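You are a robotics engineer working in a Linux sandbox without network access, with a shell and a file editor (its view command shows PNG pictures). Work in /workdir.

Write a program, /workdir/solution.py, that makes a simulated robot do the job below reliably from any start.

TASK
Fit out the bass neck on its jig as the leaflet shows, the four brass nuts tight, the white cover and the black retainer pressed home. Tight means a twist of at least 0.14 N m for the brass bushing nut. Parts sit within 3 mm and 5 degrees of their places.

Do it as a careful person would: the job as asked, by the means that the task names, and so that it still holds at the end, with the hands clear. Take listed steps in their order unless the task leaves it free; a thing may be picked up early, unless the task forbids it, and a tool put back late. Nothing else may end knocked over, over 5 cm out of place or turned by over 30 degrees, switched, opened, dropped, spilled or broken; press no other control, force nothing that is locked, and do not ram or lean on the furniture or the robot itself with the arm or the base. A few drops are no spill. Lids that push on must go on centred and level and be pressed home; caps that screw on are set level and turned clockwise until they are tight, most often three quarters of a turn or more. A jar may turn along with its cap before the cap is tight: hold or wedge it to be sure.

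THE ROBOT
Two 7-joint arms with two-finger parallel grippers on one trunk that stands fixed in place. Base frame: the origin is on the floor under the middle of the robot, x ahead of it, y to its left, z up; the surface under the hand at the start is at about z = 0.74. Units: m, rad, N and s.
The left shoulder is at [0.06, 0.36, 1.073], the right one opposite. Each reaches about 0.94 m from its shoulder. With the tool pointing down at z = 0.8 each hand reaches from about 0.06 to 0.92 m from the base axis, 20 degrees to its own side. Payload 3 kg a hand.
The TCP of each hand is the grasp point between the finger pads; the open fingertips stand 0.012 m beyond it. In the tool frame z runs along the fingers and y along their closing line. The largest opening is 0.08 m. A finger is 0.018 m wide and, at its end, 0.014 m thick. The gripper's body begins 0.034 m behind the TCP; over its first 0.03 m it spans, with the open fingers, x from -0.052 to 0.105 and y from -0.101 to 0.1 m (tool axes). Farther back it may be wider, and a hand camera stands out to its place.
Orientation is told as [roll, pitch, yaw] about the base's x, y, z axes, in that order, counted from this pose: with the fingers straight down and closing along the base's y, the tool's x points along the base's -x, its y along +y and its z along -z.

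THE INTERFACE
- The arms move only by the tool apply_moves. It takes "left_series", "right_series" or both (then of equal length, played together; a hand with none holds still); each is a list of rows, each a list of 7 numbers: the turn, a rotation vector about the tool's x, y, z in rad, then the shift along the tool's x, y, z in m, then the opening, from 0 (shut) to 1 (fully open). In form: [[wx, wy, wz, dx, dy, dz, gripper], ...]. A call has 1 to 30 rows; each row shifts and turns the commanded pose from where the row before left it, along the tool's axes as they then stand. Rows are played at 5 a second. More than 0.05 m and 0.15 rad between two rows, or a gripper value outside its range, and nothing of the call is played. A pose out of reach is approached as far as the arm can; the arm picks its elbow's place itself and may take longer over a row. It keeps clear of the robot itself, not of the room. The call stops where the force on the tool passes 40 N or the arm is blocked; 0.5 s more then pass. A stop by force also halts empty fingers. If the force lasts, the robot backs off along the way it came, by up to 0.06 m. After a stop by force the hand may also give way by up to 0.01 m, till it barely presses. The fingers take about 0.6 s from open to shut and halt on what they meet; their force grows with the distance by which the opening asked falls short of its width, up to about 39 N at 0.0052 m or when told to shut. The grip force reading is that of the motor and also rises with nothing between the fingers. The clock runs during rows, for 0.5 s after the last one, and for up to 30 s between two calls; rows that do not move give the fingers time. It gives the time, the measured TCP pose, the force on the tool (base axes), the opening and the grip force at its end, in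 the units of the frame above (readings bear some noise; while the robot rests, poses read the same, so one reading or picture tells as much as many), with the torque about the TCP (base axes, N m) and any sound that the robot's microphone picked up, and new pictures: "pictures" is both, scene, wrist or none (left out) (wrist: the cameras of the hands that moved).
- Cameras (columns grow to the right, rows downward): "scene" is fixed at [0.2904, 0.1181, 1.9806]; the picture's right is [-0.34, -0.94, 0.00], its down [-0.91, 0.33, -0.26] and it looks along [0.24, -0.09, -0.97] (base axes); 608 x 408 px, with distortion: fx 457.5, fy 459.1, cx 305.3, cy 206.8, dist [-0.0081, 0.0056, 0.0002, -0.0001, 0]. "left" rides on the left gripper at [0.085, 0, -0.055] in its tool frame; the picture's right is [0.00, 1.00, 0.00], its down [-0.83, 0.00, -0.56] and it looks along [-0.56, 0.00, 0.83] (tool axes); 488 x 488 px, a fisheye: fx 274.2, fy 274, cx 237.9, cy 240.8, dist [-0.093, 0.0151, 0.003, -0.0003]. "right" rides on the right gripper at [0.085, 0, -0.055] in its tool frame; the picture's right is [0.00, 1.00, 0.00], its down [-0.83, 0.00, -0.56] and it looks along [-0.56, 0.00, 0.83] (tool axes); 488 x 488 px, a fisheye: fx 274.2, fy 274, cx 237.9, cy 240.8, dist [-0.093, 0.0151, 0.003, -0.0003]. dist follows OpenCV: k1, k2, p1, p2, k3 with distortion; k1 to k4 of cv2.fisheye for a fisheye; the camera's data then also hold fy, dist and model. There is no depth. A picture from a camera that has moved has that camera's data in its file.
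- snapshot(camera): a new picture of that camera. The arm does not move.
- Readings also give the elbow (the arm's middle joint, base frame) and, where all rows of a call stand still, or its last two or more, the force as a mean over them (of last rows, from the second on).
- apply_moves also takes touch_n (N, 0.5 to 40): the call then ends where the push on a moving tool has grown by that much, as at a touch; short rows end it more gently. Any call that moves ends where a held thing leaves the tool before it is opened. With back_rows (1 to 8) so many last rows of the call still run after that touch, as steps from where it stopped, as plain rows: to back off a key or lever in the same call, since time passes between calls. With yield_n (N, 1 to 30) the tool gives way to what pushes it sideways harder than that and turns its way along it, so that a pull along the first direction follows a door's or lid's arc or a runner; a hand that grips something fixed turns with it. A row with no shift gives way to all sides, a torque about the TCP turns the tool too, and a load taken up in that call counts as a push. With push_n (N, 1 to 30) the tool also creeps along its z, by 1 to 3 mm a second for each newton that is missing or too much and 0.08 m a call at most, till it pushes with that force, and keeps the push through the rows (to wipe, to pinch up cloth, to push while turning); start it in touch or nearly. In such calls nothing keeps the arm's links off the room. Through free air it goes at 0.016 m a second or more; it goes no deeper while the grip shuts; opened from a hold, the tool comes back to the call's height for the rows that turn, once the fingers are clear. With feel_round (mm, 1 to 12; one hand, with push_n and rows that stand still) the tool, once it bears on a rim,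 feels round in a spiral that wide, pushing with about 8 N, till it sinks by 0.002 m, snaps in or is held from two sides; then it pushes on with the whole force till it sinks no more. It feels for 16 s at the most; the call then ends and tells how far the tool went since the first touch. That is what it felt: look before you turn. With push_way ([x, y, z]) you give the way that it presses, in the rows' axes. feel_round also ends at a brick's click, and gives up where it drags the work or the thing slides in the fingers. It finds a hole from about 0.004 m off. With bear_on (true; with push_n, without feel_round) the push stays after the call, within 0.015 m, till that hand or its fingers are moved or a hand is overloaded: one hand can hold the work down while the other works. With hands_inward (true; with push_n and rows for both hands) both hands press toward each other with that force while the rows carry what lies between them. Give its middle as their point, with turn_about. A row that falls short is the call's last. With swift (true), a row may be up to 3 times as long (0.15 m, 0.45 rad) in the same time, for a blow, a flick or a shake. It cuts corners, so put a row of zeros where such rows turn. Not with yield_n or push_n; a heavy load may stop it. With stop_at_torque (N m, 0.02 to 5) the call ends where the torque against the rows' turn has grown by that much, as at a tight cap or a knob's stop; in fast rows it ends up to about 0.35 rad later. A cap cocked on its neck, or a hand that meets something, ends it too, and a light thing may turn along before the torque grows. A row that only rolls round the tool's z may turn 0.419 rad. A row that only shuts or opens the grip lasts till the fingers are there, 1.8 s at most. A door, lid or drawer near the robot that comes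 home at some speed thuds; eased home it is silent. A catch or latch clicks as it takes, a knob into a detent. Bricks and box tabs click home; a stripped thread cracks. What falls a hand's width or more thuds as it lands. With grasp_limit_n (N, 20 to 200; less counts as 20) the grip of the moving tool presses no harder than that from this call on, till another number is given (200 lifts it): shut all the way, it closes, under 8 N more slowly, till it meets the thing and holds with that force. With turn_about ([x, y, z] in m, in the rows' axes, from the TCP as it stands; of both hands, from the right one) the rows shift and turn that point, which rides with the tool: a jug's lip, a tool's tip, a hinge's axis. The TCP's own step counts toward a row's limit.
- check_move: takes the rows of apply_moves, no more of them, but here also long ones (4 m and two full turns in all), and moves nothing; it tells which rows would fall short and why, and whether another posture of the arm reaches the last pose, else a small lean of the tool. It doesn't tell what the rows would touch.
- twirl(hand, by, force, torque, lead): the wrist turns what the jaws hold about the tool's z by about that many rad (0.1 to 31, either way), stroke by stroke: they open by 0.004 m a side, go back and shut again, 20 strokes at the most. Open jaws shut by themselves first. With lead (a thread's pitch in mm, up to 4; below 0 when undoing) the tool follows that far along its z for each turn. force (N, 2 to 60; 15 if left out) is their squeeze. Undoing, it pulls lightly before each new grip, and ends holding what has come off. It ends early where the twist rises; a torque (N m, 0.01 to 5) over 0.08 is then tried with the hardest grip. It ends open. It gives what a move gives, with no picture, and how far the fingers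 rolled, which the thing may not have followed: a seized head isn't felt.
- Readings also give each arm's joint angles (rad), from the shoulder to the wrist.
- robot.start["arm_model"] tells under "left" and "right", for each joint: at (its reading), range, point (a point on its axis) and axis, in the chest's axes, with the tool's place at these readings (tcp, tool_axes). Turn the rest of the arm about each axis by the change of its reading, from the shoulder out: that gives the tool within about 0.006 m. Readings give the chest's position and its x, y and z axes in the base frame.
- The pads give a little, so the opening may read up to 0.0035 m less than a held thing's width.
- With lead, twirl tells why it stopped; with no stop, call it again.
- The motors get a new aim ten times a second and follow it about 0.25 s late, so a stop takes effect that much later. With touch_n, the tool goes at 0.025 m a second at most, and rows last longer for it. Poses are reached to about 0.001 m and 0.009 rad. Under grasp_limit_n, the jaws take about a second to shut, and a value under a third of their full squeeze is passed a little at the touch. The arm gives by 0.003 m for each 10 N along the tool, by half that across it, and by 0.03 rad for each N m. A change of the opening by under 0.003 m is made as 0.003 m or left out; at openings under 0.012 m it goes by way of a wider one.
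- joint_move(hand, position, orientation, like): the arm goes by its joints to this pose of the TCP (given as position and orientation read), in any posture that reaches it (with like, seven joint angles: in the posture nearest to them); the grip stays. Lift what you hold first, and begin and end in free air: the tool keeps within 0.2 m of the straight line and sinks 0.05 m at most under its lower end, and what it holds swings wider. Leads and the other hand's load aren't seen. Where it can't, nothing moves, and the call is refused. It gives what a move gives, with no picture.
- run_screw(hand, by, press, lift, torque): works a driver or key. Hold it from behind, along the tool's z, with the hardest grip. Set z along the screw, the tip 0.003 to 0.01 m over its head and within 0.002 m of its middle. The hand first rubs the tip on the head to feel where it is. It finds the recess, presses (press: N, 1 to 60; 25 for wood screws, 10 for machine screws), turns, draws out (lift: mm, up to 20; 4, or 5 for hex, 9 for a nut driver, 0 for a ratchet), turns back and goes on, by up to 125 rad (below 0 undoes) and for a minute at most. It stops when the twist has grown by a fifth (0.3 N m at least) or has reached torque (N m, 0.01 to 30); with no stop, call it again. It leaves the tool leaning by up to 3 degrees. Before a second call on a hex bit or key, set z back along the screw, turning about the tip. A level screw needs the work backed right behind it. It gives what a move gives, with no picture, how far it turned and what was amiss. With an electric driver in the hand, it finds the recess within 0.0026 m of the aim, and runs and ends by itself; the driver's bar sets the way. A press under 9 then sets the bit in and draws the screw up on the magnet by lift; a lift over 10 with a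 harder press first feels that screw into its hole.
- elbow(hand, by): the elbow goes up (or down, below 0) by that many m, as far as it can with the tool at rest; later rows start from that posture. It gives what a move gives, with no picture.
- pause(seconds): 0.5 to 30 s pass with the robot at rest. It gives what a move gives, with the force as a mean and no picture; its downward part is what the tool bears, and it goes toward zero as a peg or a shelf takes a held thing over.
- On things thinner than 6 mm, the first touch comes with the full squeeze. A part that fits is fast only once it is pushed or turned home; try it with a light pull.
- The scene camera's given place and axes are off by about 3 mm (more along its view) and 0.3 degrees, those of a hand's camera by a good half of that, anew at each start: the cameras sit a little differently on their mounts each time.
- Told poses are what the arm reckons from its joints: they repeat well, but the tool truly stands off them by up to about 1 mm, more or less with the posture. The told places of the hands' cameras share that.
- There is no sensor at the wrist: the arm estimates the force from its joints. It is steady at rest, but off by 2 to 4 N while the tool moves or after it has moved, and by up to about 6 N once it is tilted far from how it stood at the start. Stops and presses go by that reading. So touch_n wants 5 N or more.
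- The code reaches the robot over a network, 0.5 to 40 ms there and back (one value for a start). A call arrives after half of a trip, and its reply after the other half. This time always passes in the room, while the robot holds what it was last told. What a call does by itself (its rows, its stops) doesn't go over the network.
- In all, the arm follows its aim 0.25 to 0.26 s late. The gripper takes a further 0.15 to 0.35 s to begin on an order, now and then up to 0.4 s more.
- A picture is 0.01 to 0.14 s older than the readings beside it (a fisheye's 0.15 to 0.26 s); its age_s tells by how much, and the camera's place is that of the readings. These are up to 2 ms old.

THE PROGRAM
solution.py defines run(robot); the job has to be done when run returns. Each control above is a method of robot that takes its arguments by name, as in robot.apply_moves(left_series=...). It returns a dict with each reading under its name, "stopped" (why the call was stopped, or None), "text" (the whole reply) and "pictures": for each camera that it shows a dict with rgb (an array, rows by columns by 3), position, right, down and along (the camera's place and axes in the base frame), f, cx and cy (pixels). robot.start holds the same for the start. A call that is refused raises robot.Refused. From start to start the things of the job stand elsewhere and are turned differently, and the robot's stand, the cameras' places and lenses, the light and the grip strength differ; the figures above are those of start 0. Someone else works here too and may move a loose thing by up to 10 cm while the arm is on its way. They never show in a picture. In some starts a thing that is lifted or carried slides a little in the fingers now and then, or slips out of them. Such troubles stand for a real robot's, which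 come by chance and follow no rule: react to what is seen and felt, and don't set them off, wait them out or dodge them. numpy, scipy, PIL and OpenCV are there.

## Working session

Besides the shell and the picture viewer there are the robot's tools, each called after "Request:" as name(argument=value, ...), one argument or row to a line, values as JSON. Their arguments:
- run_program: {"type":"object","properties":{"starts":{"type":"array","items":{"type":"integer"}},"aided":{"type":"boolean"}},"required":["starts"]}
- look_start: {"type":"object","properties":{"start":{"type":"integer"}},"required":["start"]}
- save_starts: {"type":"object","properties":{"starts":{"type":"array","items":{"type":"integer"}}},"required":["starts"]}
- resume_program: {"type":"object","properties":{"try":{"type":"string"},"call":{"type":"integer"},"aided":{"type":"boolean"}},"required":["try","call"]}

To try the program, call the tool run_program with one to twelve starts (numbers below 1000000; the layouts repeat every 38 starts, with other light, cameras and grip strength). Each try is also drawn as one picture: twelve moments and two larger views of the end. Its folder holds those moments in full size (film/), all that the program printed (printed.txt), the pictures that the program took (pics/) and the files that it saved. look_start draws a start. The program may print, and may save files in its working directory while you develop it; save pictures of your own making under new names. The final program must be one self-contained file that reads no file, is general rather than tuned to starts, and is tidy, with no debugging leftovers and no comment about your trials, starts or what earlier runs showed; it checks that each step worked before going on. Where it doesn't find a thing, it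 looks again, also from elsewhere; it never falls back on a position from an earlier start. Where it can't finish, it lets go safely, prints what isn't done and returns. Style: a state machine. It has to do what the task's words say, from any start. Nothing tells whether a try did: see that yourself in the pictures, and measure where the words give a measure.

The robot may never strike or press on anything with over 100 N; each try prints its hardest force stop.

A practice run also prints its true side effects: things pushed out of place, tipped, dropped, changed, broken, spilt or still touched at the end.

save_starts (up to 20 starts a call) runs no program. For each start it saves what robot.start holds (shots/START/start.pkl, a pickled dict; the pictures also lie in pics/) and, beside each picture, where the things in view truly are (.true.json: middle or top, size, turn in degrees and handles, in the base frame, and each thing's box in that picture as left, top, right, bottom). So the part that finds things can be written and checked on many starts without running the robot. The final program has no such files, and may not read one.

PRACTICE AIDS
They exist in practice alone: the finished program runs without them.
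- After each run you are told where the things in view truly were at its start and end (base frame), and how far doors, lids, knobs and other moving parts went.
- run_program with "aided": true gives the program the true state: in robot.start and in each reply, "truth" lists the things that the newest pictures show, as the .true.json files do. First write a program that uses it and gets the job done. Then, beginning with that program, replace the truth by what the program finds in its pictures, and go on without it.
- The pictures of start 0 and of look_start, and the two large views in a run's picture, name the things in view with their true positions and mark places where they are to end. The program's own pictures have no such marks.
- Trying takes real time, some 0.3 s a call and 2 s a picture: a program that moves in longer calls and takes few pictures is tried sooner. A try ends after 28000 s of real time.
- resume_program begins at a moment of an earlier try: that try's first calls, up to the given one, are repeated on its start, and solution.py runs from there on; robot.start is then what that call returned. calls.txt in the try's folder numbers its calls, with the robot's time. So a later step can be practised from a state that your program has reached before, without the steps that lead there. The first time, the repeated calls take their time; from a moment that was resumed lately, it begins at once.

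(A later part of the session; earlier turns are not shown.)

```bash
cd /workdir && ls && wc -l src/*.py && python3 dev/names.py | grep -v "unused local"; cat dev/build.sh; cat dev/drop.py; cat dev/trace.py
```

```text
__pycache__
dev
pics
runs
shots
solution.py
src
src_019
start0
view
   181 src/a_geometry.py
    44 src/b_models.py
   195 src/c_camera.py
   202 src/d_hand.py
   190 src/e_scene.py
   305 src/f_finder.py
   214 src/g_planner.py
   292 src/h_bench.py
   649 src/i_skills.py
   156 src/j_job.py
  2428 total
unused globals ['run']
foreign attrs ['CORNER', 'Counter', 'IntEnum', 'Refused', 'SIZE', 'T', '_replace', 'all', 'any', 'append', 'apply_moves', 'argmax', 'argmin', 'as_matrix', 'as_rotvec', 'astype', 'cholesky', 'contextmanager', 'copy', 'cost', 'default_rng', 'depths', 'feel', 'filled', 'firmness', 'fitting', 'force', 'get', 'inv', 'items', 'join', 'joint_move', 'least_squares', 'lower', 'masked_array', 'max', 'mean', 'median', 'min', 'namedtuple', 'norm', 'normal', 'outer', 'penalty', 'pick', 'probes', 'put', 'ravel', 'release', 'remove', 'replace', 'reshape', 'round', 'score', 'seat', 'shift', 'size', 'solve', 'sort', 'spot', 'start', 'sum', 'support', 'suppress', 'take', 'tolist', 'transpose', 'uniform', 'values', 'x', 'yaws']
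unused defs ['run']
long lines 18
#!/bin/bash
# build.sh [dev files...] -> solution.py
cd /workdir; cat src/*.py > solution.py
if [ $# -gt 0 ]; then cat dev/harness.py >> solution.py; for f in "$@"; do cat dev/$f >> solution.py; done; fi
python3 -m py_compile solution.py && wc -l solution.py


# ================= dev: practice of the recovery, parts are let go on purpose on their way =================
import random
DROPS={'machine head':2,'washer':2,'brass nut':2,'bone nut':1,'retainer':1,'cover':1,'neck':0}
SKIP_TIGHTEN=True
_rng=random.Random(); _dropped=collections.Counter(); _fresh=[False]
_lift=Handler.lift
def _lift2(self,*a):
    _lift(self,*a); _fresh[0]=True
Handler.lift=_lift2
_carry=Handler.carry
def _carry2(self,target):
    load=self.load; name=load.part.kind.name; fresh,_fresh[0]=_fresh[0],False
    if fresh and _dropped[name]<DROPS.get(name,0) and gap(load.hand.aim,target)[0]>.06:
        _dropped[name]+=1; hand=load.hand
        st=Room(self.bench.terrain(load.part)).route(hand,target,apply(load.held,load.part.kind.shape.points[::3]))
        rows=[]
        for a,b in itertools.pairwise([hand.aim]+st): rows+=hand.rows(a,b,hand.rows_needed(a,b,.15))
        k=_rng.randint(1,len(rows)); w=float(np.clip((load.width+8*MM)/.08,0,1))
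        if k>1: self.rig.play({hand:rows[:k-1]})
        self.rig.play({hand:[r[:6]+[w] for r in (rows[k-1:k+2]+[hand.row()]*3)[:3]]})
        hand.set_opening(0); hand.aim=hand.pose
        print(_now(),'DROPPED',name,'row',k,'of',len(rows),'at',(middle_of(load.part.kind,hand.pose@load.held)*1e3).round().tolist())
        self.check_hold(); raise Trouble('still there after the drop')
    return _carry(self,target)
Handler.carry=_carry2
if SKIP_TIGHTEN:
    def _tighten(self,seat): seat.fastened=True
    Fitter.tighten=_tighten
_step=Job.step
def _step2(self):
    was=self.interrupted; _step(self)
    if self.state is State.STUCK and self.interrupted in KIND_OF and self.interrupted>State.NECK:
        K=KIND_OF[self.interrupted]; print(_now(),'GIVEN UP',K.name)
        self.bench.seats=[s for s in self.bench.seats if s.kind is not K or s.part]
        for s in self.bench.seats: s.fastened=s.fastened or s.kind is K
        self.free_hands(); self.state=State(self.interrupted+1)
Job.step=_step2
MOST_TROUBLES=7
def _truths(name):
    key={'wa':'he','ne':'ba','re':'ro','co':'tr'}.get(name[:2],name[:2])
    return [(np.round(np.array(t['centre'])*1e3).astype(int).tolist(),t['yaw'],t['tilt']) for t in _ROBOT.truth or [] if t['name'][:2]==key]
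_rec=Job.recover
def _rec2(self):
    try: return _rec(self)
    finally:
        if self.interrupted in KIND_OF: print(_now(),' TRUTH',_truths(KIND_OF[self.interrupted].name))
Job.recover=_rec2


# ================= dev trace =================
_FITS=[]
_fit=fit
def fit(shape,guess,pictures,*a,**k):
    r=_fit(shape,guess,pictures,*a,**k); _FITS.append((shape,guess,r)); return r
def _now(): return f"[{_ROBOT.n} t={_ROBOT.t:.0f}]"
def _lean(T): return round(math.degrees(math.acos(np.clip(-T[2,2],-1,1))))
def _wrap(cls,name,after):
    f=getattr(cls,name)
    def g(self,*a,**k):
        _FITS.clear()
        try: r=f(self,*a,**k)
        except Trouble as e:
            try: after(self,a,e)
            except Exception: pass
            raise
        try: after(self,a,r)
        except Exception: traceback.print_exc()
        return r
    setattr(cls,name,g)
def _f(i=-1,only=None):
    F=[x for x in _FITS if only is None or x[0] is only]
    if not F: return '-'
    s,g,r=F[i] if i is not None else max(F,key=lambda x:x[2].support); return f"{mmdeg(step_between(g,r.place))} s={r.support:.2f} n={r.count}"
def _tr(part):
    if not _ROBOT.truth: return ''
    t=min(_ROBOT.truth,key=lambda t:np.linalg.norm(np.array(t['centre'])-part.middle)+(t['name'][:2]!={'wa':'he','ne':'ba','re':'ro','co':'tr'}.get(part.kind.name[:2],part.kind.name[:2])))
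    return f" TRUE {t['centre']} {t['yaw']} {t['tilt']}"
_wrap(Handler,'make_sure_of',lambda s,a,r:print(_now(),' sure',a[0].kind.name,_f()))
_wrap(Handler,'grasp',lambda s,a,r:print(_now(),' grasp w',a[0].width,'want',round(a[2].width,4),'miss',None if isinstance(r,Trouble) else ((r.held@a[2].tool)[:3,3]*1e3).round(2).tolist()))
def _inhand(s,a,r):
    i=[k for k,x in enumerate(_FITS) if x[2].place is s.held][0]; H=_FITS[0][1]; K=s.part.kind
    print(_now(),' inhand',((middle_of(K,s.held)-middle_of(K,H))*1e3).round(1).tolist(),np.degrees(step_between(H,s.held)[3:]).round(1).tolist(),f"s={_FITS[i][2].support:.2f}/{_FITS[0][2].support:.2f} n={_FITS[i][2].count}",'SLID' if i>=len(_FITS)//18 else '',s.hand.width)
_wrap(Load,'correct',_inhand)
_wrap(Scout,'anchor',lambda s,a,r:_FITS and print(_now(),' anchor',_f()))
_wrap(Fitter,'insert',lambda s,a,r:print(_now(),' insert',r,'off',mmdeg(step_between(a[1],s.load.hand.pose@s.load.held))))
def _seen(s,a,r):
    K=a[0].kind; b=max(_FITS,key=lambda x:x[2].support)[2]; pl=r.place if r else b.place; T=inverse(s.bench.place_of(a[0]))@pl
    V=best_pictures(a[1],pl[:3,3],s.bench.terrain(a[0].part),3); t=tones_on(K,pl,V) if V else np.zeros((0,3))
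    print(_now(),' seen_in',K.name,f'{len(V)}/{len(a[1])}',bool(r),f's={b.support:.2f} n={b.count}','tones',np.median(t,0).astype(float).round(2).tolist() if len(t) else None,'off',((middle_of(K,T)-K.shape.middle)*1e3).round(1).tolist(),_tr(r) if r else '')
_wrap(Scout,'seen_in',_seen)
_wrap(Hand,'unwind',lambda s,a,r:print(_now(),' UNWIND',s.side,s.read('joint angles')))
_wrap(Fitter,'sight_neck',lambda s,a,r:print(_now(),' neck',_f(None),'to goal',mmdeg(step_between(s.bench.place_of(s.bench.seats[4]),s.bench.neck.place))))
_wrap(Fitter,'seat_neck',lambda s,a,r:print(_now(),' neck end',_f(None),'to goal',mmdeg(step_between(s.bench.place_of(s.bench.seats[4]),s.bench.neck.place))))
_wrap(Scout,'examine',lambda s,a,r:print(_now(),' examine',a[0].kind.name,fmt(a[0].place),'->',[fmt(p.place) for p in s.bench.loose[-1:] if p.kind is a[0].kind and np.linalg.norm(p.middle-a[0].middle)<.03]))
_wrap(Scout,'search_near',lambda s,a,r:print(_now(),' search_near',a[0].round(3),'missing',{k.name:n for k,n in s.bench.missing().items()}))
_find_parts=find_parts
def find_parts(*a):
    t=time.process_time(); r=_find_parts(*a); print(_now(),f' found in {time.process_time()-t:.0f}s',[(x.kind.name[:4],(middle_of(x.kind,x.place)*1e3).round().tolist(),round(x.score,2),round(math.degrees(tilt_of(x.place)))) for x in r]); return r
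_push=Hand.push_down
def _push_down(self,force,rows,**k):
    a=self.pose; _push(self,force,rows,**k)
    print(_now(),' push',force,k,'went',((self.pose-a)[:3,3]*1e3).round(2).tolist(),'z',round(self.pose[2,3]*1e3,1),'F',self.read('force'),[l[:90] for l in self.rig.reading['text'].split('\n') if l.startswith(('heard','stopped'))])
Hand.push_down=_push_down
_stroke=Fitter.stroke
def _stroke2(hand,end,height):
    w,j,n=hand.width,hand.read('joint angles')[6],_ROBOT.n; r=_stroke(hand,end,height)
    print(_now(),f"  stroke h={height*1e3:.1f} z={hand.pose[2,3]*1e3:.1f} w {w}->{hand.width} j {j}->{hand.read('joint angles')[6]} calls {_ROBOT.n-n} T={hand.read('torque')[2]} F={hand.read('force')}",r); return r
Fitter.stroke=staticmethod(_stroke2)
_make=Job.make
def _make2(self,m):
    if isinstance(m,Drag): print(_now(),f"DRAG {m.part.kind.name} {m.hand.side} {m.cost:.1f} lean {_lean(m.tool)} by {(m.shift*1e3).round()}")
    elif m: print(_now(),f"MOVE {m.part.kind.name} {(m.part.middle*1e3).round().tolist()} {'seat' if m.seat else 'spot'} {m.pick.hand.side}>{m.put.hand.side} cost {m.cost:.1f} lean {_lean(m.pick.place@m.pick.grip.tool)},{_lean(m.put.place@m.put.grip.tool)} w{m.pick.grip.width*1e3:.0f} p{m.pick.grip.penalty:.1f}")
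    return _make(self,m)
Job.make=_make2
class _Tee:
    def __init__(s,o): s.o=o
    def write(s,t):
        with open('trace.txt','a') as f: f.write(t)
    def flush(s): pass
STOP_AT=None; CAP=4200
def run(robot):
    global _ROBOT
    out=sys.stdout; sys.stdout=_Tee(out); t0=time.time()
    _ROBOT=robot=Proxy(robot); job=None
    try:
        job=(find_state(robot) if robot.start.get('t',0)>1 else None) or Job(robot)
        if robot.start.get('t',0)>1: job.fitter.rig.reading=robot.start
        last=job.state
        while job.state not in (State.DONE,State.STUCK) and job.state.name!=STOP_AT and time.time()-t0<CAP:
            job.step()
            if job.state is not last or job.state is State.NUTS:
                checkpoint(job,job.fitter.rig,job.state.name); print(_now(),'STATE',job.state.name,f'real {time.time()-t0:.0f}'); last=job.state
        if job.state in (State.DONE,State.STUCK): job.finish()
        else: checkpoint(job,job.fitter.rig,'CAP')
    except Exception: traceback.print_exc(file=sys.stdout); print('CRASH',traceback.format_exc()[-600:],file=out)
    finally: sys.stdout=out
    print(job and job.state.name, job and {k.name:v for k,v in job.troubles.items() if v}, _now(), f'real {time.time()-t0:.0f}')
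```

```bash
cd /workdir && cat src/j_job.py
```

```text
# ---------------------------------------------------------------- the job

State = enum.IntEnum("State", "SURVEY CLEAR MACHINE_HEADS NECK WASHERS NUTS BONE_NUT RETAINER COVER INSPECT RECOVER DONE STUCK")
KIND_OF = {State.MACHINE_HEADS: HEADS, State.NECK: NECKS, State.WASHERS: WASHERS, State.NUTS: NUTS,
           State.BONE_NUT: BONES, State.RETAINER: RETAINERS, State.COVER: COVERS}
MOST_ROUNDS, MOST_TROUBLES = 40, 10


class Job:
    """The leaflet's steps as a state machine. A round in a state does one thing and names the next state."""

    def __init__(self, robot):
        self.robot, self.fitter = robot, Fitter(Rig(robot))
        self.state = self.interrupted = State.SURVEY
        self.rounds, self.troubles = collections.Counter(), collections.Counter()
        self.sought, self.clearing_moves = set(), 0

    @property
    def bench(self):
        return self.fitter.bench

    @property
    def planner(self):
        return Planner(self.fitter.rig.hands, self.bench, self.fitter.failed)

    def step(self):
        state = self.state
        handlers = {State.SURVEY: self.survey, State.CLEAR: self.clear, State.INSPECT: self.inspect, State.RECOVER: self.recover}
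        if state is not State.RECOVER:
            self.interrupted = state
        self.rounds[self.interrupted] += 1
        try:
            self.state = handlers.get(state, self.fit_next)()
        except (Trouble, self.robot.Refused) as trouble:
            print(f"{state.name}: {trouble}")
            self.troubles[self.interrupted] += 1
            self.state = State.SURVEY if state is State.SURVEY else State.RECOVER
        if self.rounds[self.interrupted] > MOST_ROUNDS or self.troubles[self.interrupted] > MOST_TROUBLES:
            self.state = State.STUCK

    def survey(self):
        self.fitter.survey(self.troubles[State.SURVEY] % 3)
        return State.CLEAR

    def clear(self):
        """Looks once for each part that is missing, and moves away what the machine heads and the neck would hem in."""
        for lack in self.bench.missing().items():
            if lack not in self.sought:
                self.sought.add(lack)
                self.fitter.search_for(lack[0])
                return State.CLEAR
        move = self.clearing_moves < 10 and self.planner.clearing_move()
        if not move:
            return State.MACHINE_HEADS
        self.clearing_moves += 1
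        self.make(move)
        return State.CLEAR

    def fit_next(self):
        """Fastens a seated part of this state's kind, or brings the next one on, or goes on to the next state."""
        kind, fitter = KIND_OF[self.state], self.fitter
        slack_seats = [seat for seat in self.bench.seats if seat.kind is kind and seat.part and not seat.fastened]
        parts = [self.bench.neck] if kind is NECKS else self.bench.lying(kind)
        if self.bench.is_done(kind):
            if kind in (HEADS, WASHERS, NUTS):
                fitter.review([kind], -45 if kind is NUTS else 0)
            return State(self.state + 1)
        if kind in FASTENED and slack_seats:
            (fitter.tighten if kind is NUTS else fitter.press_home)(slack_seats[0])
        elif not parts:
            fitter.search_for(kind)
        else:
            seat = self.bench.open_seats(kind)[0]
            parts = [part for part in parts if gap(part.place, self.bench.place_of(seat))[0] < 30 * MM] or parts
            fitter.doubt = parts[0].middle
            self.make(self.planner.next_move(parts, seat))
        return self.state

    def make(self, move):
        fitter = self.fitter
        if not move:
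            raise Trouble("no grip serves for the part as it lies")
        if isinstance(move, Drag):
            fitter.drag(move)
        elif move.part.kind is NECKS:
            fitter.seat_neck(move.seat, move.pick)
        else:
            fitter.pick_up(move.part, move.pick)
            if move.put.hand is not move.pick.hand:
                fitter.pass_on(move.put.hand, move.put.grip)
            if move.seat:
                fitter.seat_load(move.seat, move.put.place)
            else:
                fitter.set_down(move.put.place)

    def inspect(self):
        self.fitter.review((NUTS, BONES, RETAINERS, COVERS), -45)
        return State.DONE

    def recover(self):
        """Frees the hands, looks anew at the place of the trouble, and goes back to the first step that is not done."""
        fitter = self.fitter
        self.free_hands()
        if self.interrupted is State.NECK:
            fitter.search_for_neck()
        elif fitter.doubt is not None:
            fitter.search_near(fitter.doubt)
            self.bench.note_failure(fitter.doubt)
        if self.interrupted > State.NECK:
            fitter.review([], -45)
        return min([self.interrupted] + self.undone())

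    def undone(self):
        return [state for state, kind in KIND_OF.items() if not (self.bench and self.bench.is_done(kind))]

    def free_hands(self):
        """Sets down what is held, or strikes off what has slipped out, and lifts the hands off the work."""
        fitter = self.fitter
        if fitter.load and not fitter.load.is_there():
            fitter.load.hand.set_opening(0)
            fitter.load.squeezed = fitter.load.hand.width
        if fitter.load and fitter.load.hand.width > 0.3 * MM:
            fitter.rid_of_load()
        elif fitter.load:
            load, fitter.load = fitter.load, None
            if load.part is not self.bench.neck:
                load.part.place = load.hand.pose @ load.held
                fitter.doubt = load.part.middle
                self.bench.strike_off(load.part)
        for hand in fitter.rig.hands:
            if hand.aim[2, 3] < 0.9:
                hand.go(shifted(hand.aim, UP * 40 * MM), 0.08)

    def finish(self):
        """Takes the hands clear and tells what is not done."""
        fitter = self.fitter
        try:
            self.free_hands()
            for hand in fitter.rig.hands if self.bench else ():
                fitter.park(hand)
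        except (Trouble, self.robot.Refused) as trouble:
            print(f"Clearing the hands: {trouble}")
        if self.state is State.DONE:
            print("The neck is fitted out.")
        else:
            steps = [state.name.lower().replace("_", " ") for state in self.undone()]
            print("Not done:", ", ".join(steps) or "the last inspection")


def run(robot):
    job = Job(robot)
    while job.state not in (State.DONE, State.STUCK):
        job.step()
    job.finish()
```

```bash
cd /workdir && cat src/i_skills.py
```

```text
# ---------------------------------------------------------------- looking about

# The heights (mm) above their final places at which parts may stand in their seats.
HEIGHTS = {WASHERS: (0, 2), NUTS: (0, 3, 6), RETAINERS: (0, 2), COVERS: (0.5, 2)}
# The share of its edges that has to show for a part to count as seated.
PROOF = {HEADS: 0.46, WASHERS: 0.4, NUTS: 0.5, BONES: 0.6, RETAINERS: 0.4, COVERS: 0.55}


def calibration_views(hand, spot):
    views = ((0, 0.3, 0.17), (-1.57, 0.2, 0.15), (-2.6, 0, 0.17), (1.2, 0.2, 0.15), (0, -0.1, 0.15))
    return [camera_on(spot, distance, yaw * hand.sign, pitch) for yaw, pitch, distance in views]


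def beside(place):
    """The pose, shifted a little to each of six sides."""
    return [shifted(place, np.r_[offset, 0] * MM) for offset in disc(9, sides=6)]


def survey_views(spot):
    views = ((-0.1, 0.05, 0), (-0.1, -0.15, 0), (-0.1, -0.35, 0), (0.12, -0.35, 1.6), (0.12, -0.17, 2.6), (0.1, 0.03, 2.6))
    return [camera_on(np.r_[spot[:2] + [x, y], TABLE], 0.26, yaw, 0.35) for x, y, yaw in views]


class Scout:
    """Moves the hands about above the bench and keeps what is known of it up to date.

    doubt is the spot to look at if the step in hand fails.
    """

    def __init__(self, rig):
        self.rig, self.bench, self.doubt = rig, None, None

    def travel(self, hand, target, room=None, load=NO_LOAD):
        """Takes the hand and the points of its load over everything to the target. A cramped arm starts afresh."""
        room, speed = room or Room(self.bench.terrain()), 0.15 if len(load) else 0.24
        arrived = hand.follow(room.route(hand, target, load), speed)
        if not arrived and not self.rig.reading["stopped"] and (np.abs(load) < 0.1).all():
            hand.follow(room.route(hand, hand.parking, load), speed)
            if hand.pose[2, 3] > 0.95:
                hand.unwind()
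                arrived = hand.follow(room.route(hand, target, load), speed)
        if not arrived:
            raise Trouble(f"the {hand.side} hand did not get to where it should")

    def park(self, hand, room=None):
        if not hand.is_parked:
            self.travel(hand, hand.parking, room)
        if hand.is_wound_up:
            hand.unwind()

    def use(self, hand):
        """Gets the other hand out of this one's way, and this one into its usual posture."""
        self.park(self.rig.other(hand))
        if hand.is_wound_up:
            self.park(hand)
        return hand

    def pictures_from(self, hand, tools, room):
        """Pictures from these poses, each drawn in toward the robot as far as reach and room demand."""
        pictures, hand.opening = [], 0.08
        for tool in tools:
            nearer = np.array([hand.drawn_in(tool, by) for by in np.arange(0, 0.3, 0.005)])
            good = (hand.spare_reach(nearer) > 20 * MM) & (room.in_free_air(nearer, 0.08) > 0)
            if good.any():
                self.travel(hand, nearer[good.argmax()], room)
                pictures.append(hand.look())
        return pictures

    def look_at(self, spot, distance, count):
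        """Pictures of the spot from so many sides, by the hand that gets there best."""
        room = Room(self.bench.terrain())
        views = {hand: room.viewpoints(hand, spot, distance, count) for hand in self.rig.hands}
        hand = min(views, key=lambda hand: views[hand][0] + count * hand.is_parked)
        return self.pictures_from(self.use(hand), views[hand][1], room)

    def overview(self, attempt):
        """A picture of each hand from high above, at each attempt from somewhere else."""
        self.rig.go({hand: pose([0.5, 0.125 + 0.275 * hand.sign + 0.03 * attempt, 1.1], pointing(0, 0.15 - 0.1 * attempt))
                     for hand in self.rig.hands})
        return [hand.look() for hand in self.rig.hands]

    def survey(self, attempt):
        """Finds the jig, sets both cameras right by its plate, and finds everything else."""
        overview = self.overview(attempt)
        rough = spot_plate(overview[:1])
        if rough is None:
            raise Trouble("the jig is not in sight")
        self.bench = bench = Bench(rough, find_leaflet(overview, rough))
        room, plates = Room(bench.terrain()), []
        for hand in (self.rig.left, self.rig.right):
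            pictures = self.pictures_from(self.use(hand), calibration_views(hand, rough[:3, 3]), room)
            found = calibrate(pictures, rough)
            if found is None:
                raise Trouble("the jig's plate does not show clearly")
            bench.jig, hand.mount = found
            plates.append(bench.jig[:3, 3])
        if np.linalg.norm(plates[1] - plates[0]) > 3.5 * MM:
            raise Trouble("the two cameras disagree about the jig's place")
        self.rig.left.offset += plates[1] - plates[0]
        overview[0].place = overview[0].told @ hand.mount
        wide = overview[:1] + self.pictures_from(hand, survey_views(bench.jig[:3, 3]), room)
        pictures += wide[1:]
        bench.leaflet, bench.corner = find_leaflet(wide, bench.jig), find_table_corner(wide, bench.jig)
        bench.board, neck = find_board(pictures, bench.jig), find_neck(overview[:1] + pictures)
        if bench.board is None or neck is None:
            raise Trouble("the neck or the parts board is not in sight")
        bench.neck = Part(NECKS, neck)
        self.find_missing(pictures, Plan(bench.corner + 8 * MM, bench.jig[:2, 3] + [0.33, 0.25], 1.5 * MM))

    def examine(self, part, pictures):
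        """Books the loose part anew from close up, or strikes it off; the new pictures join the others."""
        close = self.look_at(part.middle, 0.15, 2 + (part.kind is BONES))
        self.bench.strike_off(part)
        terrain = self.bench.terrain()
        views = close + best_pictures(pictures, part.middle, terrain, 1)
        seen = identify(part.kind, part.middle, views, terrain, True, part.place)
        pictures += close
        if seen.score > LIKELY:
            self.bench.enter(Part(part.kind, seen.place))

    def find_missing(self, pictures, plan, thorough=0):
        """Books the missing parts that the pictures show; doubtful or leaning ones get a closer look."""
        for _ in range(3):
            terrain = self.bench.terrain()
            for part in self.bench.passed_over:
                terrain.add(part.kind.shape, part.place)
            found = find_parts(self.bench.missing(), plan, pictures, terrain, self.bench.last_seen, thorough)
            parts = [Part(seen.kind, seen.place) for seen in found]
            self.bench.loose += parts
            expected = self.bench.missing()
            for seen, part in zip(found, parts):
                if seen.score < SURE or seen.kind is BONES or not is_level(seen.place):
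                    self.examine(part, pictures)
            if self.bench.missing() == expected:
                break

    def seen_in(self, seat, pictures, guesses=()):
        """The part that the pictures show lying as it should in the seat, or None."""
        kind, place, terrain = seat.kind, self.bench.place_of(seat), self.bench.terrain(seat.part)
        views = best_pictures(pictures, place[:3, 3], terrain, 3)
        guesses = [*guesses] + [shifted(place, UP * height * MM) @ likeness for height in HEIGHTS.get(kind, (0,))
                                for likeness in likenesses(kind)[:4 if kind is NUTS else 1]]
        loose = slack(1.2, 0.5 * len(views), 1.5, 4 * (kind.period > 10))
        fits = [fit(kind.shape, guess, views, loose, (4, 3, 2, 1.5), terrain) for guess in guesses]
        askew = [pose(place[:3, 3] + UP * 2.5 * MM, lean @ place[:3, :3]) for lean in LEANS[:8] if kind is HEADS]
        fits += [fit(kind.shape, guess, views, slack(2, 1.5, 6, 4), (5, 3, 2, 2, 1.5), terrain) for guess in askew]
        fits.sort(key=lambda one: -one.support)
        for seen in fits:
            part, least = Part(kind, seen.place), max(PROOF[kind], fits[0].support - 0.06)
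            if seen.support > least and self.bench.sits_in(part, seat) and tones_fit(kind, seen.place, views):
                return part
        return None

    def confirm(self, seat, pictures, guesses=()):
        """Makes sure that a part lies in the seat, from these pictures or else from new ones."""
        self.doubt = self.bench.place_of(seat)[:3, 3]
        seat.part = self.seen_in(seat, pictures, guesses) or self.seen_in(seat, self.look_at(self.doubt, 0.15, 2), guesses)
        if not seat.part:
            seat.fastened, self.bench.last_seen[seat.kind] = False, self.bench.place_of(seat)
            raise Trouble(f"the {seat.kind.name} does not lie in its seat as it should")

    def anchor(self, pictures):
        """Corrects the place of the neck on the jig, if it is there, from pictures taken from several sides."""
        neck = self.bench.neck
        if self.bench.is_done(NECKS):
            place = best_fit(HEAD, [neck.place], pictures, slack(2, 0.3, 0.2, 0.5), 0.4)
            neck.place = neck.place if place is None else place

    def review(self, kinds, along=0):
        """Looks the headstock's place over from three sides, so many mm along it, and the seats of these kinds."""
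        pictures = self.look_at(apply(self.bench.jig, [along * MM, 0, HEAD_TOP - PLATE_TOP]), 0.16, 3)
        self.anchor(pictures)
        for seat in self.bench.seats:
            if seat.kind in kinds:
                self.confirm(seat, pictures, [seat.part.place])

    def follow_board(self, pictures):
        """Finds the parts board anew if the pictures show it. If it has been shifted, the parts on it have gone along."""
        bench, middle = self.bench, self.bench.board[:3, 3]
        views = [picture for picture in nearest(pictures, middle, 3) if np.linalg.norm(picture.eye - middle) < 0.38]
        if len(views) > 1:
            place = best_fit(BOARD, [bench.board], views, slack(6, 0, 0, 3), 0.45)
            place = find_board(pictures + self.look_at(middle, 0.25, 3), bench.jig) if place is None else place
            if place is not None and np.abs(apply(place, BOARD.corners) - apply(bench.board, BOARD.corners)).max() > 2 * MM:
                bench.shift_board(place)

    def search_near(self, spot):
        """Takes stock round the spot: of the parts that should lie there, the seats that are due and the missing parts."""
        bench, middle = self.bench, np.r_[np.maximum(spot[:2], self.bench.corner + 60 * MM), TABLE + 20 * MM]
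        pictures = self.look_at(middle, 0.22, 3)
        self.follow_board(pictures)
        for part in [part for part in bench.loose if np.abs(part.middle - middle)[:2].max() < 0.15]:
            terrain = bench.terrain(part)
            views = best_pictures(pictures, part.middle, terrain, 3)
            if views:
                seen, *rivals = (refine(part.kind, guess, views, terrain, part.kind.rests_level(part.place))
                                 for guess in [part.place] + beside(part.place))
                if seen.score < max(LIKELY, *(rival.score - 0.06 for rival in rivals)) or gap(seen.place, part.place)[0] > 2.5 * MM:
                    bench.strike_off(part)
                elif np.linalg.norm((part.middle - spot)[:2]) < 5 * MM:
                    self.examine(part, pictures)
        due = next((seat.kind for seat in bench.seats if not seat.part), None)
        for seat in bench.open_seats(due):
            if due in bench.missing() and np.linalg.norm((bench.place_of(seat)[:3, 3] - middle)[:2]) < 0.1:
                seat.part = self.seen_in(seat, pictures)
        self.find_missing(pictures, bench.around(middle, 0.16), 5)

    def search_for(self, kind):
        """Looks where such a part was last seen and then over the whole table, patch by patch, till one turns up."""
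        bench, lacking = self.bench, self.bench.missing()[kind]
        patches = [bench.jig[:3, 3] + [x, y, 0] for y in (-0.15, -0.38, 0.08, 0.3, 0.52) for x in (-0.13, 0.1)]
        if kind in bench.last_seen:
            last = middle_of(kind, bench.last_seen[kind])
            patches = [last] + sorted(patches, key=lambda spot: np.linalg.norm(spot - last))
        for spot in patches:
            self.search_near(spot)
            if bench.missing().get(kind, 0) < lacking:
                return
        bench.failures, bench.passed_over = [], []
        raise Trouble(f"a {kind.name} is nowhere to be seen")

    def search_for_neck(self):
        neck = self.bench.neck
        place = find_neck(self.look_at(neck.place[:3, 3], 0.25, 2))
        place = find_neck(self.overview(0)) if place is None else place
        if place is None:
            raise Trouble("the neck is not in sight")
        neck.place = place
        place = best_fit(HEAD, [place], self.look_at(place[:3, 3], 0.16, 2), slack(4, 4, 2, 2), 0.35)
        neck.place = neck.place if place is None else place


# ---------------------------------------------------------------- handling parts

HOVER, LANDING, NUT_FLATS = 42 * MM, 11 * MM, 19 * MM


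def backed_off(tool, by):
    return tool @ pose([0, 0, -by])


# How a part may have moved in the fingers: not at all, across them, along them, or swinging. For each the shifts along the
# tool's x and z (mm) and the turns about its y (degrees) to try, and how far a fit may then go in these three.
SLIPS = [([(0, 0, 0)], (0.6, 0.3, 1)),
         ([(x, 0, 0) for x in (-6, -4, -2, 2, 4, 6)], (1.5, 0.3, 1)),
         ([(0, z, 0) for z in (-3, 2, 4, 7, 10)], (0.5, 1.5, 1)),
         ([(0, 0, angle) for angle in (-30, -18, -7, 7, 18, 30)], (0.6, 0.6, 6))]


class Load:
    """A part in a hand; held is its pose in the tool's frame, width its width there, origin where it was picked up."""

    def __init__(self, hand, part, held, width):
        self.hand, self.part, self.held, self.width = hand, part, held, width
        self.squeezed, self.origin = min(hand.width, width), part.place

    @property
    def grip(self):
        return Grip(inverse(self.held), self.width, 0, True)

    def is_there(self):
        return self.hand.width > max(self.squeezed - 3.5 * MM, 0.5 * self.squeezed)

    def tool_for(self, place, above=0.0):
        return shifted(place, UP * above) @ inverse(self.held)

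    def correct(self, picture):
        """Corrects the pose in the hand from a picture of that hand. The fewer edges show, the clearer a slip has to be."""
        kind, view = self.part.kind, [picture.from_tool()]
        points = apply(self.held, kind.shape.points)
        pinched = (np.abs(points[:, 0]) < 9 * MM) & (np.abs(points[:, 2] - 2 * MM) < 10 * MM)
        pivot = points[pinched].sum(0) / max(pinched.sum(), 1)
        yaws, found = (0, -0.12, 0.12, -0.25, 0.25) if kind.period > 10 else (0,), []
        for steps, (across, along, swing) in SLIPS:
            loose = np.r_[np.array([across, 0.3, along]) * MM, np.radians([0.7, swing, 2 * (kind.period > 10)])]
            for (x, z, angle), yaw in itertools.product(steps, yaws):
                shift = np.array([x, 0, z]) * MM
                guess = pose(pivot + shift, turn([0, math.radians(angle), 0])) @ pose(-pivot) @ self.held @ pose(yaw=yaw)
< truncated lines 281-376 >
...ol_for(place, 8 * MM), 0.08)
        hand.ease_to(load.tool_for(place, -0.5 * MM), 6)
        self.let_go()
        self.examine(load.part, [hand.look()])

    def drag(self, drag):
        """Presses lightly on the part with the shut fingers, draws it along, and looks how it has come to lie."""
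        hand, part, relative = self.use(drag.hand), drag.part, inverse(drag.part.place) @ drag.tool
        hand.opening = 0
        self.hover_over(hand, part, relative)
        self.make_sure_of(part, hand.look())
        hand.go(shifted(part.place @ relative, UP * 8 * MM), 0.1)
        hand.ease_to(shifted(part.place @ relative, -UP * 2 * MM), 5)
        start, before = hand.pose, part.middle
        rows = hand.rows(start, shifted(start, drag.shift), math.ceil(np.linalg.norm(drag.shift) / (6 * MM)))
        hand.push_down(6, [hand.row()] * 3 + rows)
        part.place = shifted(part.place, (hand.pose - start)[:3, 3] * [1, 1, 0])
        hand.go(shifted(hand.aim, UP * HOVER), 0.1)
        self.examine(part, [hand.look()])
        if any(np.linalg.norm(one.middle - before) < 8 * MM for one in self.bench.lying(part.kind)):
            self.failed.append(start)

    def pass_on(self, taker, grip):
        """Passes the load to the other hand, which takes it in that grip."""
        load, giver, part = self.load, self.load.hand, self.load.part
        ahead = pose([max(self.bench.corner[0] - 0.32, 0), 0, 0])
        waiting = {hand: ahead @ pose([0.44, 0.25 * hand.sign, 1], pointing()) for hand in (giver, taker)}
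        given, taken = ahead @ MEETING[giver.side] @ load.held, ahead @ MEETING[taker.side] @ inverse(grip.tool)
        place = nudged(given, step_between(given, taken) / 2)
        spare = Room(self.bench.terrain(part)).in_free_air([load.tool_for(place), backed_off(place @ grip.tool, 0.12)], 0.05)
        place = shifted(place, UP * max(20 * MM - spare.min(), 0))
        taker.opening = opening_for(grip.width)
        self.carry(waiting[giver])
        self.travel(taker, waiting[taker])
        try:
            if not giver.go(load.tool_for(place), 0.15):
                raise Trouble(f"the {giver.side} hand did not get to the meeting place")
            load.correct(giver.look())
            place = giver.pose @ load.held
            if not taker.follow([backed_off(place @ grip.tool, by) for by in (0.12, 0.04)]):
                raise Trouble(f"the {taker.side} hand did not get to the meeting place")
            self.check_hold()
            part.place = fit(part.kind.shape, place, [taker.look()], slack(1.2, 1.2, 1.5, 1.5), (6, 4, 3, 2, 1.5)).place
            taker.go(backed_off(part.place @ grip.tool, 12 * MM), 0.08)
            if taker.ease_to(part.place @ grip.tool) > 1.5 * MM:
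                raise Trouble(f"the fingers were stopped short of the {part.kind.name}")
            self.load = self.grasp(taker, part, grip)
            giver.set_opening(opening_for(load.width + 3 * MM))
        finally:
            holder = self.load.hand
            for hand in (self.rig.other(holder), holder):
                if hand.aim[2, 2] > -0.9:
                    hand.follow([backed_off(hand.aim, 0.08), waiting[hand]], 0.15)
            self.park(self.rig.other(holder))
        self.check_hold()

    def rid_of_load(self):
        """Sets the load down wherever that can be done in the grip that the hand has."""
        load, hand, part = self.load, self.load.hand, self.load.part
        hand.go(shifted(hand.aim, UP * 25 * MM), 0.05)
        room = Room(self.bench.terrain(part))
        for lean, up in itertools.product((0, 0.3, 0.6, 0.9), part.kind.rests):
            places = [load.origin] if part.kind is NECKS else self.bench.resting_places(part, up, lean)
            puts = holds(hand, [load.grip], [shifted(place, UP * (3 + 10 * lean) * MM) for place in places], room)
            if puts:
                self.carry(load.tool_for(puts[0].place, HOVER))
                break
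        hand.ease_to(shifted(hand.aim, -UP * 0.15), 6)
        self.let_go()
        if part.kind is not NECKS:
            self.examine(part, [hand.look()])


# ---------------------------------------------------------------- seating and fastening

THREAD, SIXTH = 1 * MM, math.pi / 3
PROBES = np.c_[np.vstack([(0, 0), disc(1.5, sides=6), disc(2.8, sides=10)]), np.zeros(17)] * MM
HAND_SPACE = Shape([(disc(300), 0, 150)], cell=10, spacing=500)


class Fitter(Handler):
    """Puts parts into their seats and fastens them."""

    def hover_at_seat(self, seat, goal):
        """Brings the load over its goal and looks how it is held; gives the goal, or another if that now serves better."""
        load, hand = self.load, self.load.hand
        self.carry(load.tool_for(goal, HOVER))
        load.correct(hand.look())
        room = Room(self.bench.terrain(load.part))
        if np.isinf(room.crowding(load.tool_for(goal, 3 * MM)[None], load.width)[0]):
            puts = holds(hand, [load.grip], [shifted(one, UP * 3 * MM) for one in self.bench.goals(seat)], room)
            if not puts:
                raise Trouble(f"the {seat.kind.name} lies badly in the fingers")
            goal = shifted(puts[0].place, -UP * 3 * MM)
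            self.carry(load.tool_for(goal, HOVER))
        return goal

    def insert(self, seat, goal, attempt):
        """One try at taking the load down to its goal in the seat; tells whether it went in."""
        load, hand, how = self.load, self.load.hand, SEATING[seat.kind]
        goal = nudged(goal, np.r_[0, 0, 0, UP * (0, 0, 0.025, -0.025)[attempt]])

        def still_to_go():
            return middle_of(seat.kind, hand.pose @ load.held)[2] - middle_of(seat.kind, goal)[2]

        for aside in PROBES[:how.probes]:
            if not hand.land(load.tool_for(shifted(goal, aside), LANDING - how.release * MM), 0.3 * MM):
                return False
            hand.ease_to(shifted(hand.aim, -UP * (still_to_go() + 1.2 * MM)))
            if still_to_go() < 2.5 * MM:
                break
        if still_to_go() > 2 * MM and how.feel:
            hand.push_down(how.force, [hand.row()] * 3, feel_round=how.feel + attempt // 2)
        self.check_hold()
        return -3 * MM < still_to_go() < 2.5 * MM

    def seat_load(self, seat, goal):
        """Takes the load to its goal in the seat and leaves it there."""
        load, hand, self.doubt = self.load, self.load.hand, goal[:3, 3]
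        for attempt in range(4):
            goal = self.hover_at_seat(seat, goal)
            if self.insert(seat, goal, attempt):
                break
            hand.go(shifted(hand.aim, UP * 20 * MM), 0.05)
        else:
            raise Trouble(f"the {seat.kind.name} does not go into its seat")
        self.let_go()
        self.bench.strike_off(load.part)
        self.confirm(seat, [hand.look()], [load.part.place])

    def watch_neck(self, spotter):
        """Brings the spotter's camera to where it sees the headstock, clear of the other hand; gives the room for it."""
        terrain = self.bench.terrain()
        terrain.add(HAND_SPACE, pose(self.rig.other(spotter).pose[:3, 3]))
        room, spotter.opening = Room(terrain), 0.08
        self.travel(spotter, room.viewpoints(spotter, self.bench.neck.place[:3, 3], 0.16, 1)[1][0], room)
        return room

    def sight_neck(self, spotter, guesses):
        """Corrects the neck's place from a new picture."""
        place = best_fit(HEAD, guesses, [spotter.look()], slack(3, 3, 1, 0.7), 0.4)
        if place is None:
            raise Trouble("the neck is not where it should be")
        self.bench.neck.place = place
        if self.load:
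            self.load.held = inverse(self.load.hand.pose) @ place

    def seat_neck(self, seat, pick):
        """One hand lays the neck over the posts while the other's camera guides it."""
        bench, neck, hand, spotter = self.bench, self.bench.neck, pick.hand, self.rig.other(pick.hand)
        hand.opening = opening_for(pick.grip.width)
        self.hover_over(self.use(hand), neck, pick.grip.tool)
        room = self.watch_neck(spotter)
        self.sight_neck(spotter, [neck.place])
        self.park(spotter, room)
        self.lift(hand, neck, pick.grip)
        posts = [one.part.place[:3, 3] - bench.place_of(one)[:3, 3] for one in bench.seats if one.kind is HEADS]
        load, goal = self.load, shifted(bench.place_of(seat), np.mean(posts, 0) * [1, 1, 0])
        self.carry(load.tool_for(goal, 55 * MM))
        neck.place = hand.pose @ load.held
        room = self.watch_neck(spotter)
        self.sight_neck(spotter, [shifted(neck.place, UP * height * MM) for height in (0, -10, 10)])
        for attempt in range(5):
            aside = np.r_[disc(1.6, sides=4)[attempt - 1] * MM * (attempt > 0), 0]
            for above in (46, 28, 26)[2 * (attempt > 0):]:
                hand.go(load.tool_for(shifted(goal, aside), above * MM), 0.05)
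                self.sight_neck(spotter, [hand.pose @ load.held])
            hand.go(load.tool_for(shifted(goal, aside), 25 * MM), 0.05)
            hand.go(shifted(hand.aim, -UP * 13 * MM), 0.02)
            self.sight_neck(spotter, [shifted(hand.pose @ load.held, UP * height * MM) for height in (0, 10)])
            if neck.place[2, 3] < goal[2, 3] + 17 * MM:
                break
        else:
            raise Trouble("the neck does not slip over the posts")
        hand.go(shifted(hand.aim, -UP * (neck.place - goal)[2, 3]), 0.02)
        self.let_go()
        self.park(hand)
        views = [spotter.look()] + self.look_at(goal[:3, 3], 0.16, 2)
        place = best_fit(HEAD, [goal, neck.place], views, slack(2, 2, 1, 0.5), 0.4)
        if place is None or gap(place, goal)[0] > 3 * MM or gap(place, goal)[1] > 0.05:
            raise Trouble("the neck does not lie flat on the machine heads")
        neck.place, seat.part = place, neck

    def upright_at(self, place, yaws, width):
        """The hand and the pose, fingers down and turned by one of the yaws, that serve best at that place."""
        grips = [Grip(pose(axes=pointing(yaw)), width, 0, True) for yaw in yaws]
        room = Room(self.bench.terrain())
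        found = [hold._replace(cost=hold.cost + 0.5 * hand.is_parked) for hand in self.rig.hands for hold in holds(hand, grips, [place], room)]
        if not found:
            raise Trouble("neither hand gets there from straight above")
        best = min(found, key=lambda hold: hold.cost)
        return self.use(best.hand), place @ best.grip.tool

    def press_home(self, seat):
        """Presses on the seated part with the shut fingers, harder if it does not snap in, and makes sure that it is down."""
        self.doubt, home = seat.part.middle, self.bench.place_of(seat) @ pose([0, 0, seat.kind.shape.corners[:, 2].max() + 12 * MM])
        hand, tool = self.upright_at(shifted(home, UP * 6 * MM), (math.pi / 2, -math.pi / 2), 0)
        hand.opening = 0
        self.travel(hand, shifted(tool, UP * 10 * MM))
        if hand.ease_to(shifted(tool, -UP * 7 * MM)) < 6 * MM:
            for force in (22, 28):
                hand.push_down(force, [hand.row()] * 8)
                if snapped := "snap" in self.rig.reading["text"]:
                    break
            seat.fastened = (hand.pose - home)[2, 3] < (2.5 if snapped else 1.5) * MM
        hand.go(shifted(hand.aim, UP * HOVER), 0.1)
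        self.confirm(seat, [hand.look()])
        if not seat.fastened:
            raise Trouble(f"the {seat.kind.name} is not home")

    def tighten(self, seat):
        """Screws the nut down and makes sure of it. One that has not caught the thread is booked as loose again."""
        self.doubt = seat.part.middle
        hand, tight = self.run_down(seat.part, middle_of(NUTS, self.bench.place_of(seat)))
        pictures = [hand.look()] + self.look_at(self.doubt, 0.15, 2)
        self.anchor(pictures)
        self.confirm(seat, pictures)
        height = seat.part.middle[2] - middle_of(NUTS, self.bench.place_of(seat))[2]
        seat.fastened = tight and height < 2.5 * MM
        if not tight and height > 4.5 * MM:
            self.bench.loose.append(seat.part)
            seat.part = None
        elif not seat.fastened:
            raise Trouble("a nut is not down tight")

    def run_down(self, nut, final):
        """Turns the nut stroke by stroke till it forces the fingers apart; tells by which hand, and whether it did."""
        over = np.r_[(nut.middle + final)[:2] / 2, nut.middle[2] + 17.5 * MM]
        flats = math.atan2(nut.place[1, 0], nut.place[0, 0])
        hand, tool = self.upright_at(pose(over, yaw=flats), (np.arange(6) + 1.5) * SIXTH, NUT_FLATS)
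        hand.opening = 27 * MM
        self.travel(hand, shifted(tool, UP * 25 * MM))
        if not hand.land(tool, 0.4 * MM) or hand.ease_to(shifted(tool, -UP * 8 * MM)) > 2 * MM:
            raise Trouble("the fingers were stopped short of the nut")
        low, high = self.rig.robot.start["arm_model"][hand.side]["range"][6] + np.array([0.05, -0.05])
        tight, turns = False, 0.0
        while not tight and turns < 9:
            height = max(nut.middle[2] - final[2] - THREAD * turns, 0)
            upright = pose(np.r_[over[:2], final[2] + 9.5 * MM + height], pointing(yaw_of(hand.pose[:3, :3] @ FINGERS_DOWN)))
            if gap(hand.pose, upright)[0] > 0.7 * MM:
                hand.go(upright, 0.02)
            hand.roll(-((hand.last_joint - low) // SIXTH) * SIXTH, 0.41)
            hand.set_opening(0, grasp_limit_n=27)
            start, gripped = hand.last_joint, 16 * MM < hand.width < 23 * MM
            tight = gripped and self.stroke(hand, high, height)
            turns += max(hand.last_joint - start, SIXTH) / (2 * math.pi)
            hand.set_opening(27 * MM)
            if not gripped:
                break
        hand.go(shifted(hand.aim, UP * HOVER), 0.1, grasp_limit_n=200)
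        hand.roll((low + high) / 2 - hand.last_joint, 0.41)
        return hand, tight

    @staticmethod
    def stroke(hand, end, height):
        """Turns the held nut till the last joint is near the end, following the thread down; tells whether the nut is tight.

        Where the twist rises, small steps show whether the nut's corners part the fingers, which takes some 0.25 N m.
        """
        narrowest, probes = hand.width, 0
        step, torque = (0.41, 0.22) if height > 2 * MM else (0.2, 0.17)
        for _ in range(40):
            angle = end - hand.last_joint
            if angle < 0.5 and not probes or angle < 0.1:
                break
            if probes:
                hand.roll(0.08, 0.04)
                probes -= 1
            elif not hand.roll(angle, step, THREAD * angle / (2 * math.pi) * (height > 0), stop_at_torque=torque):
                probes = 7
            if narrowest < NUT_FLATS + 0.3 * MM and hand.width > narrowest + 0.6 * MM:
                return True
            narrowest = min(narrowest, hand.width)
        return False
```

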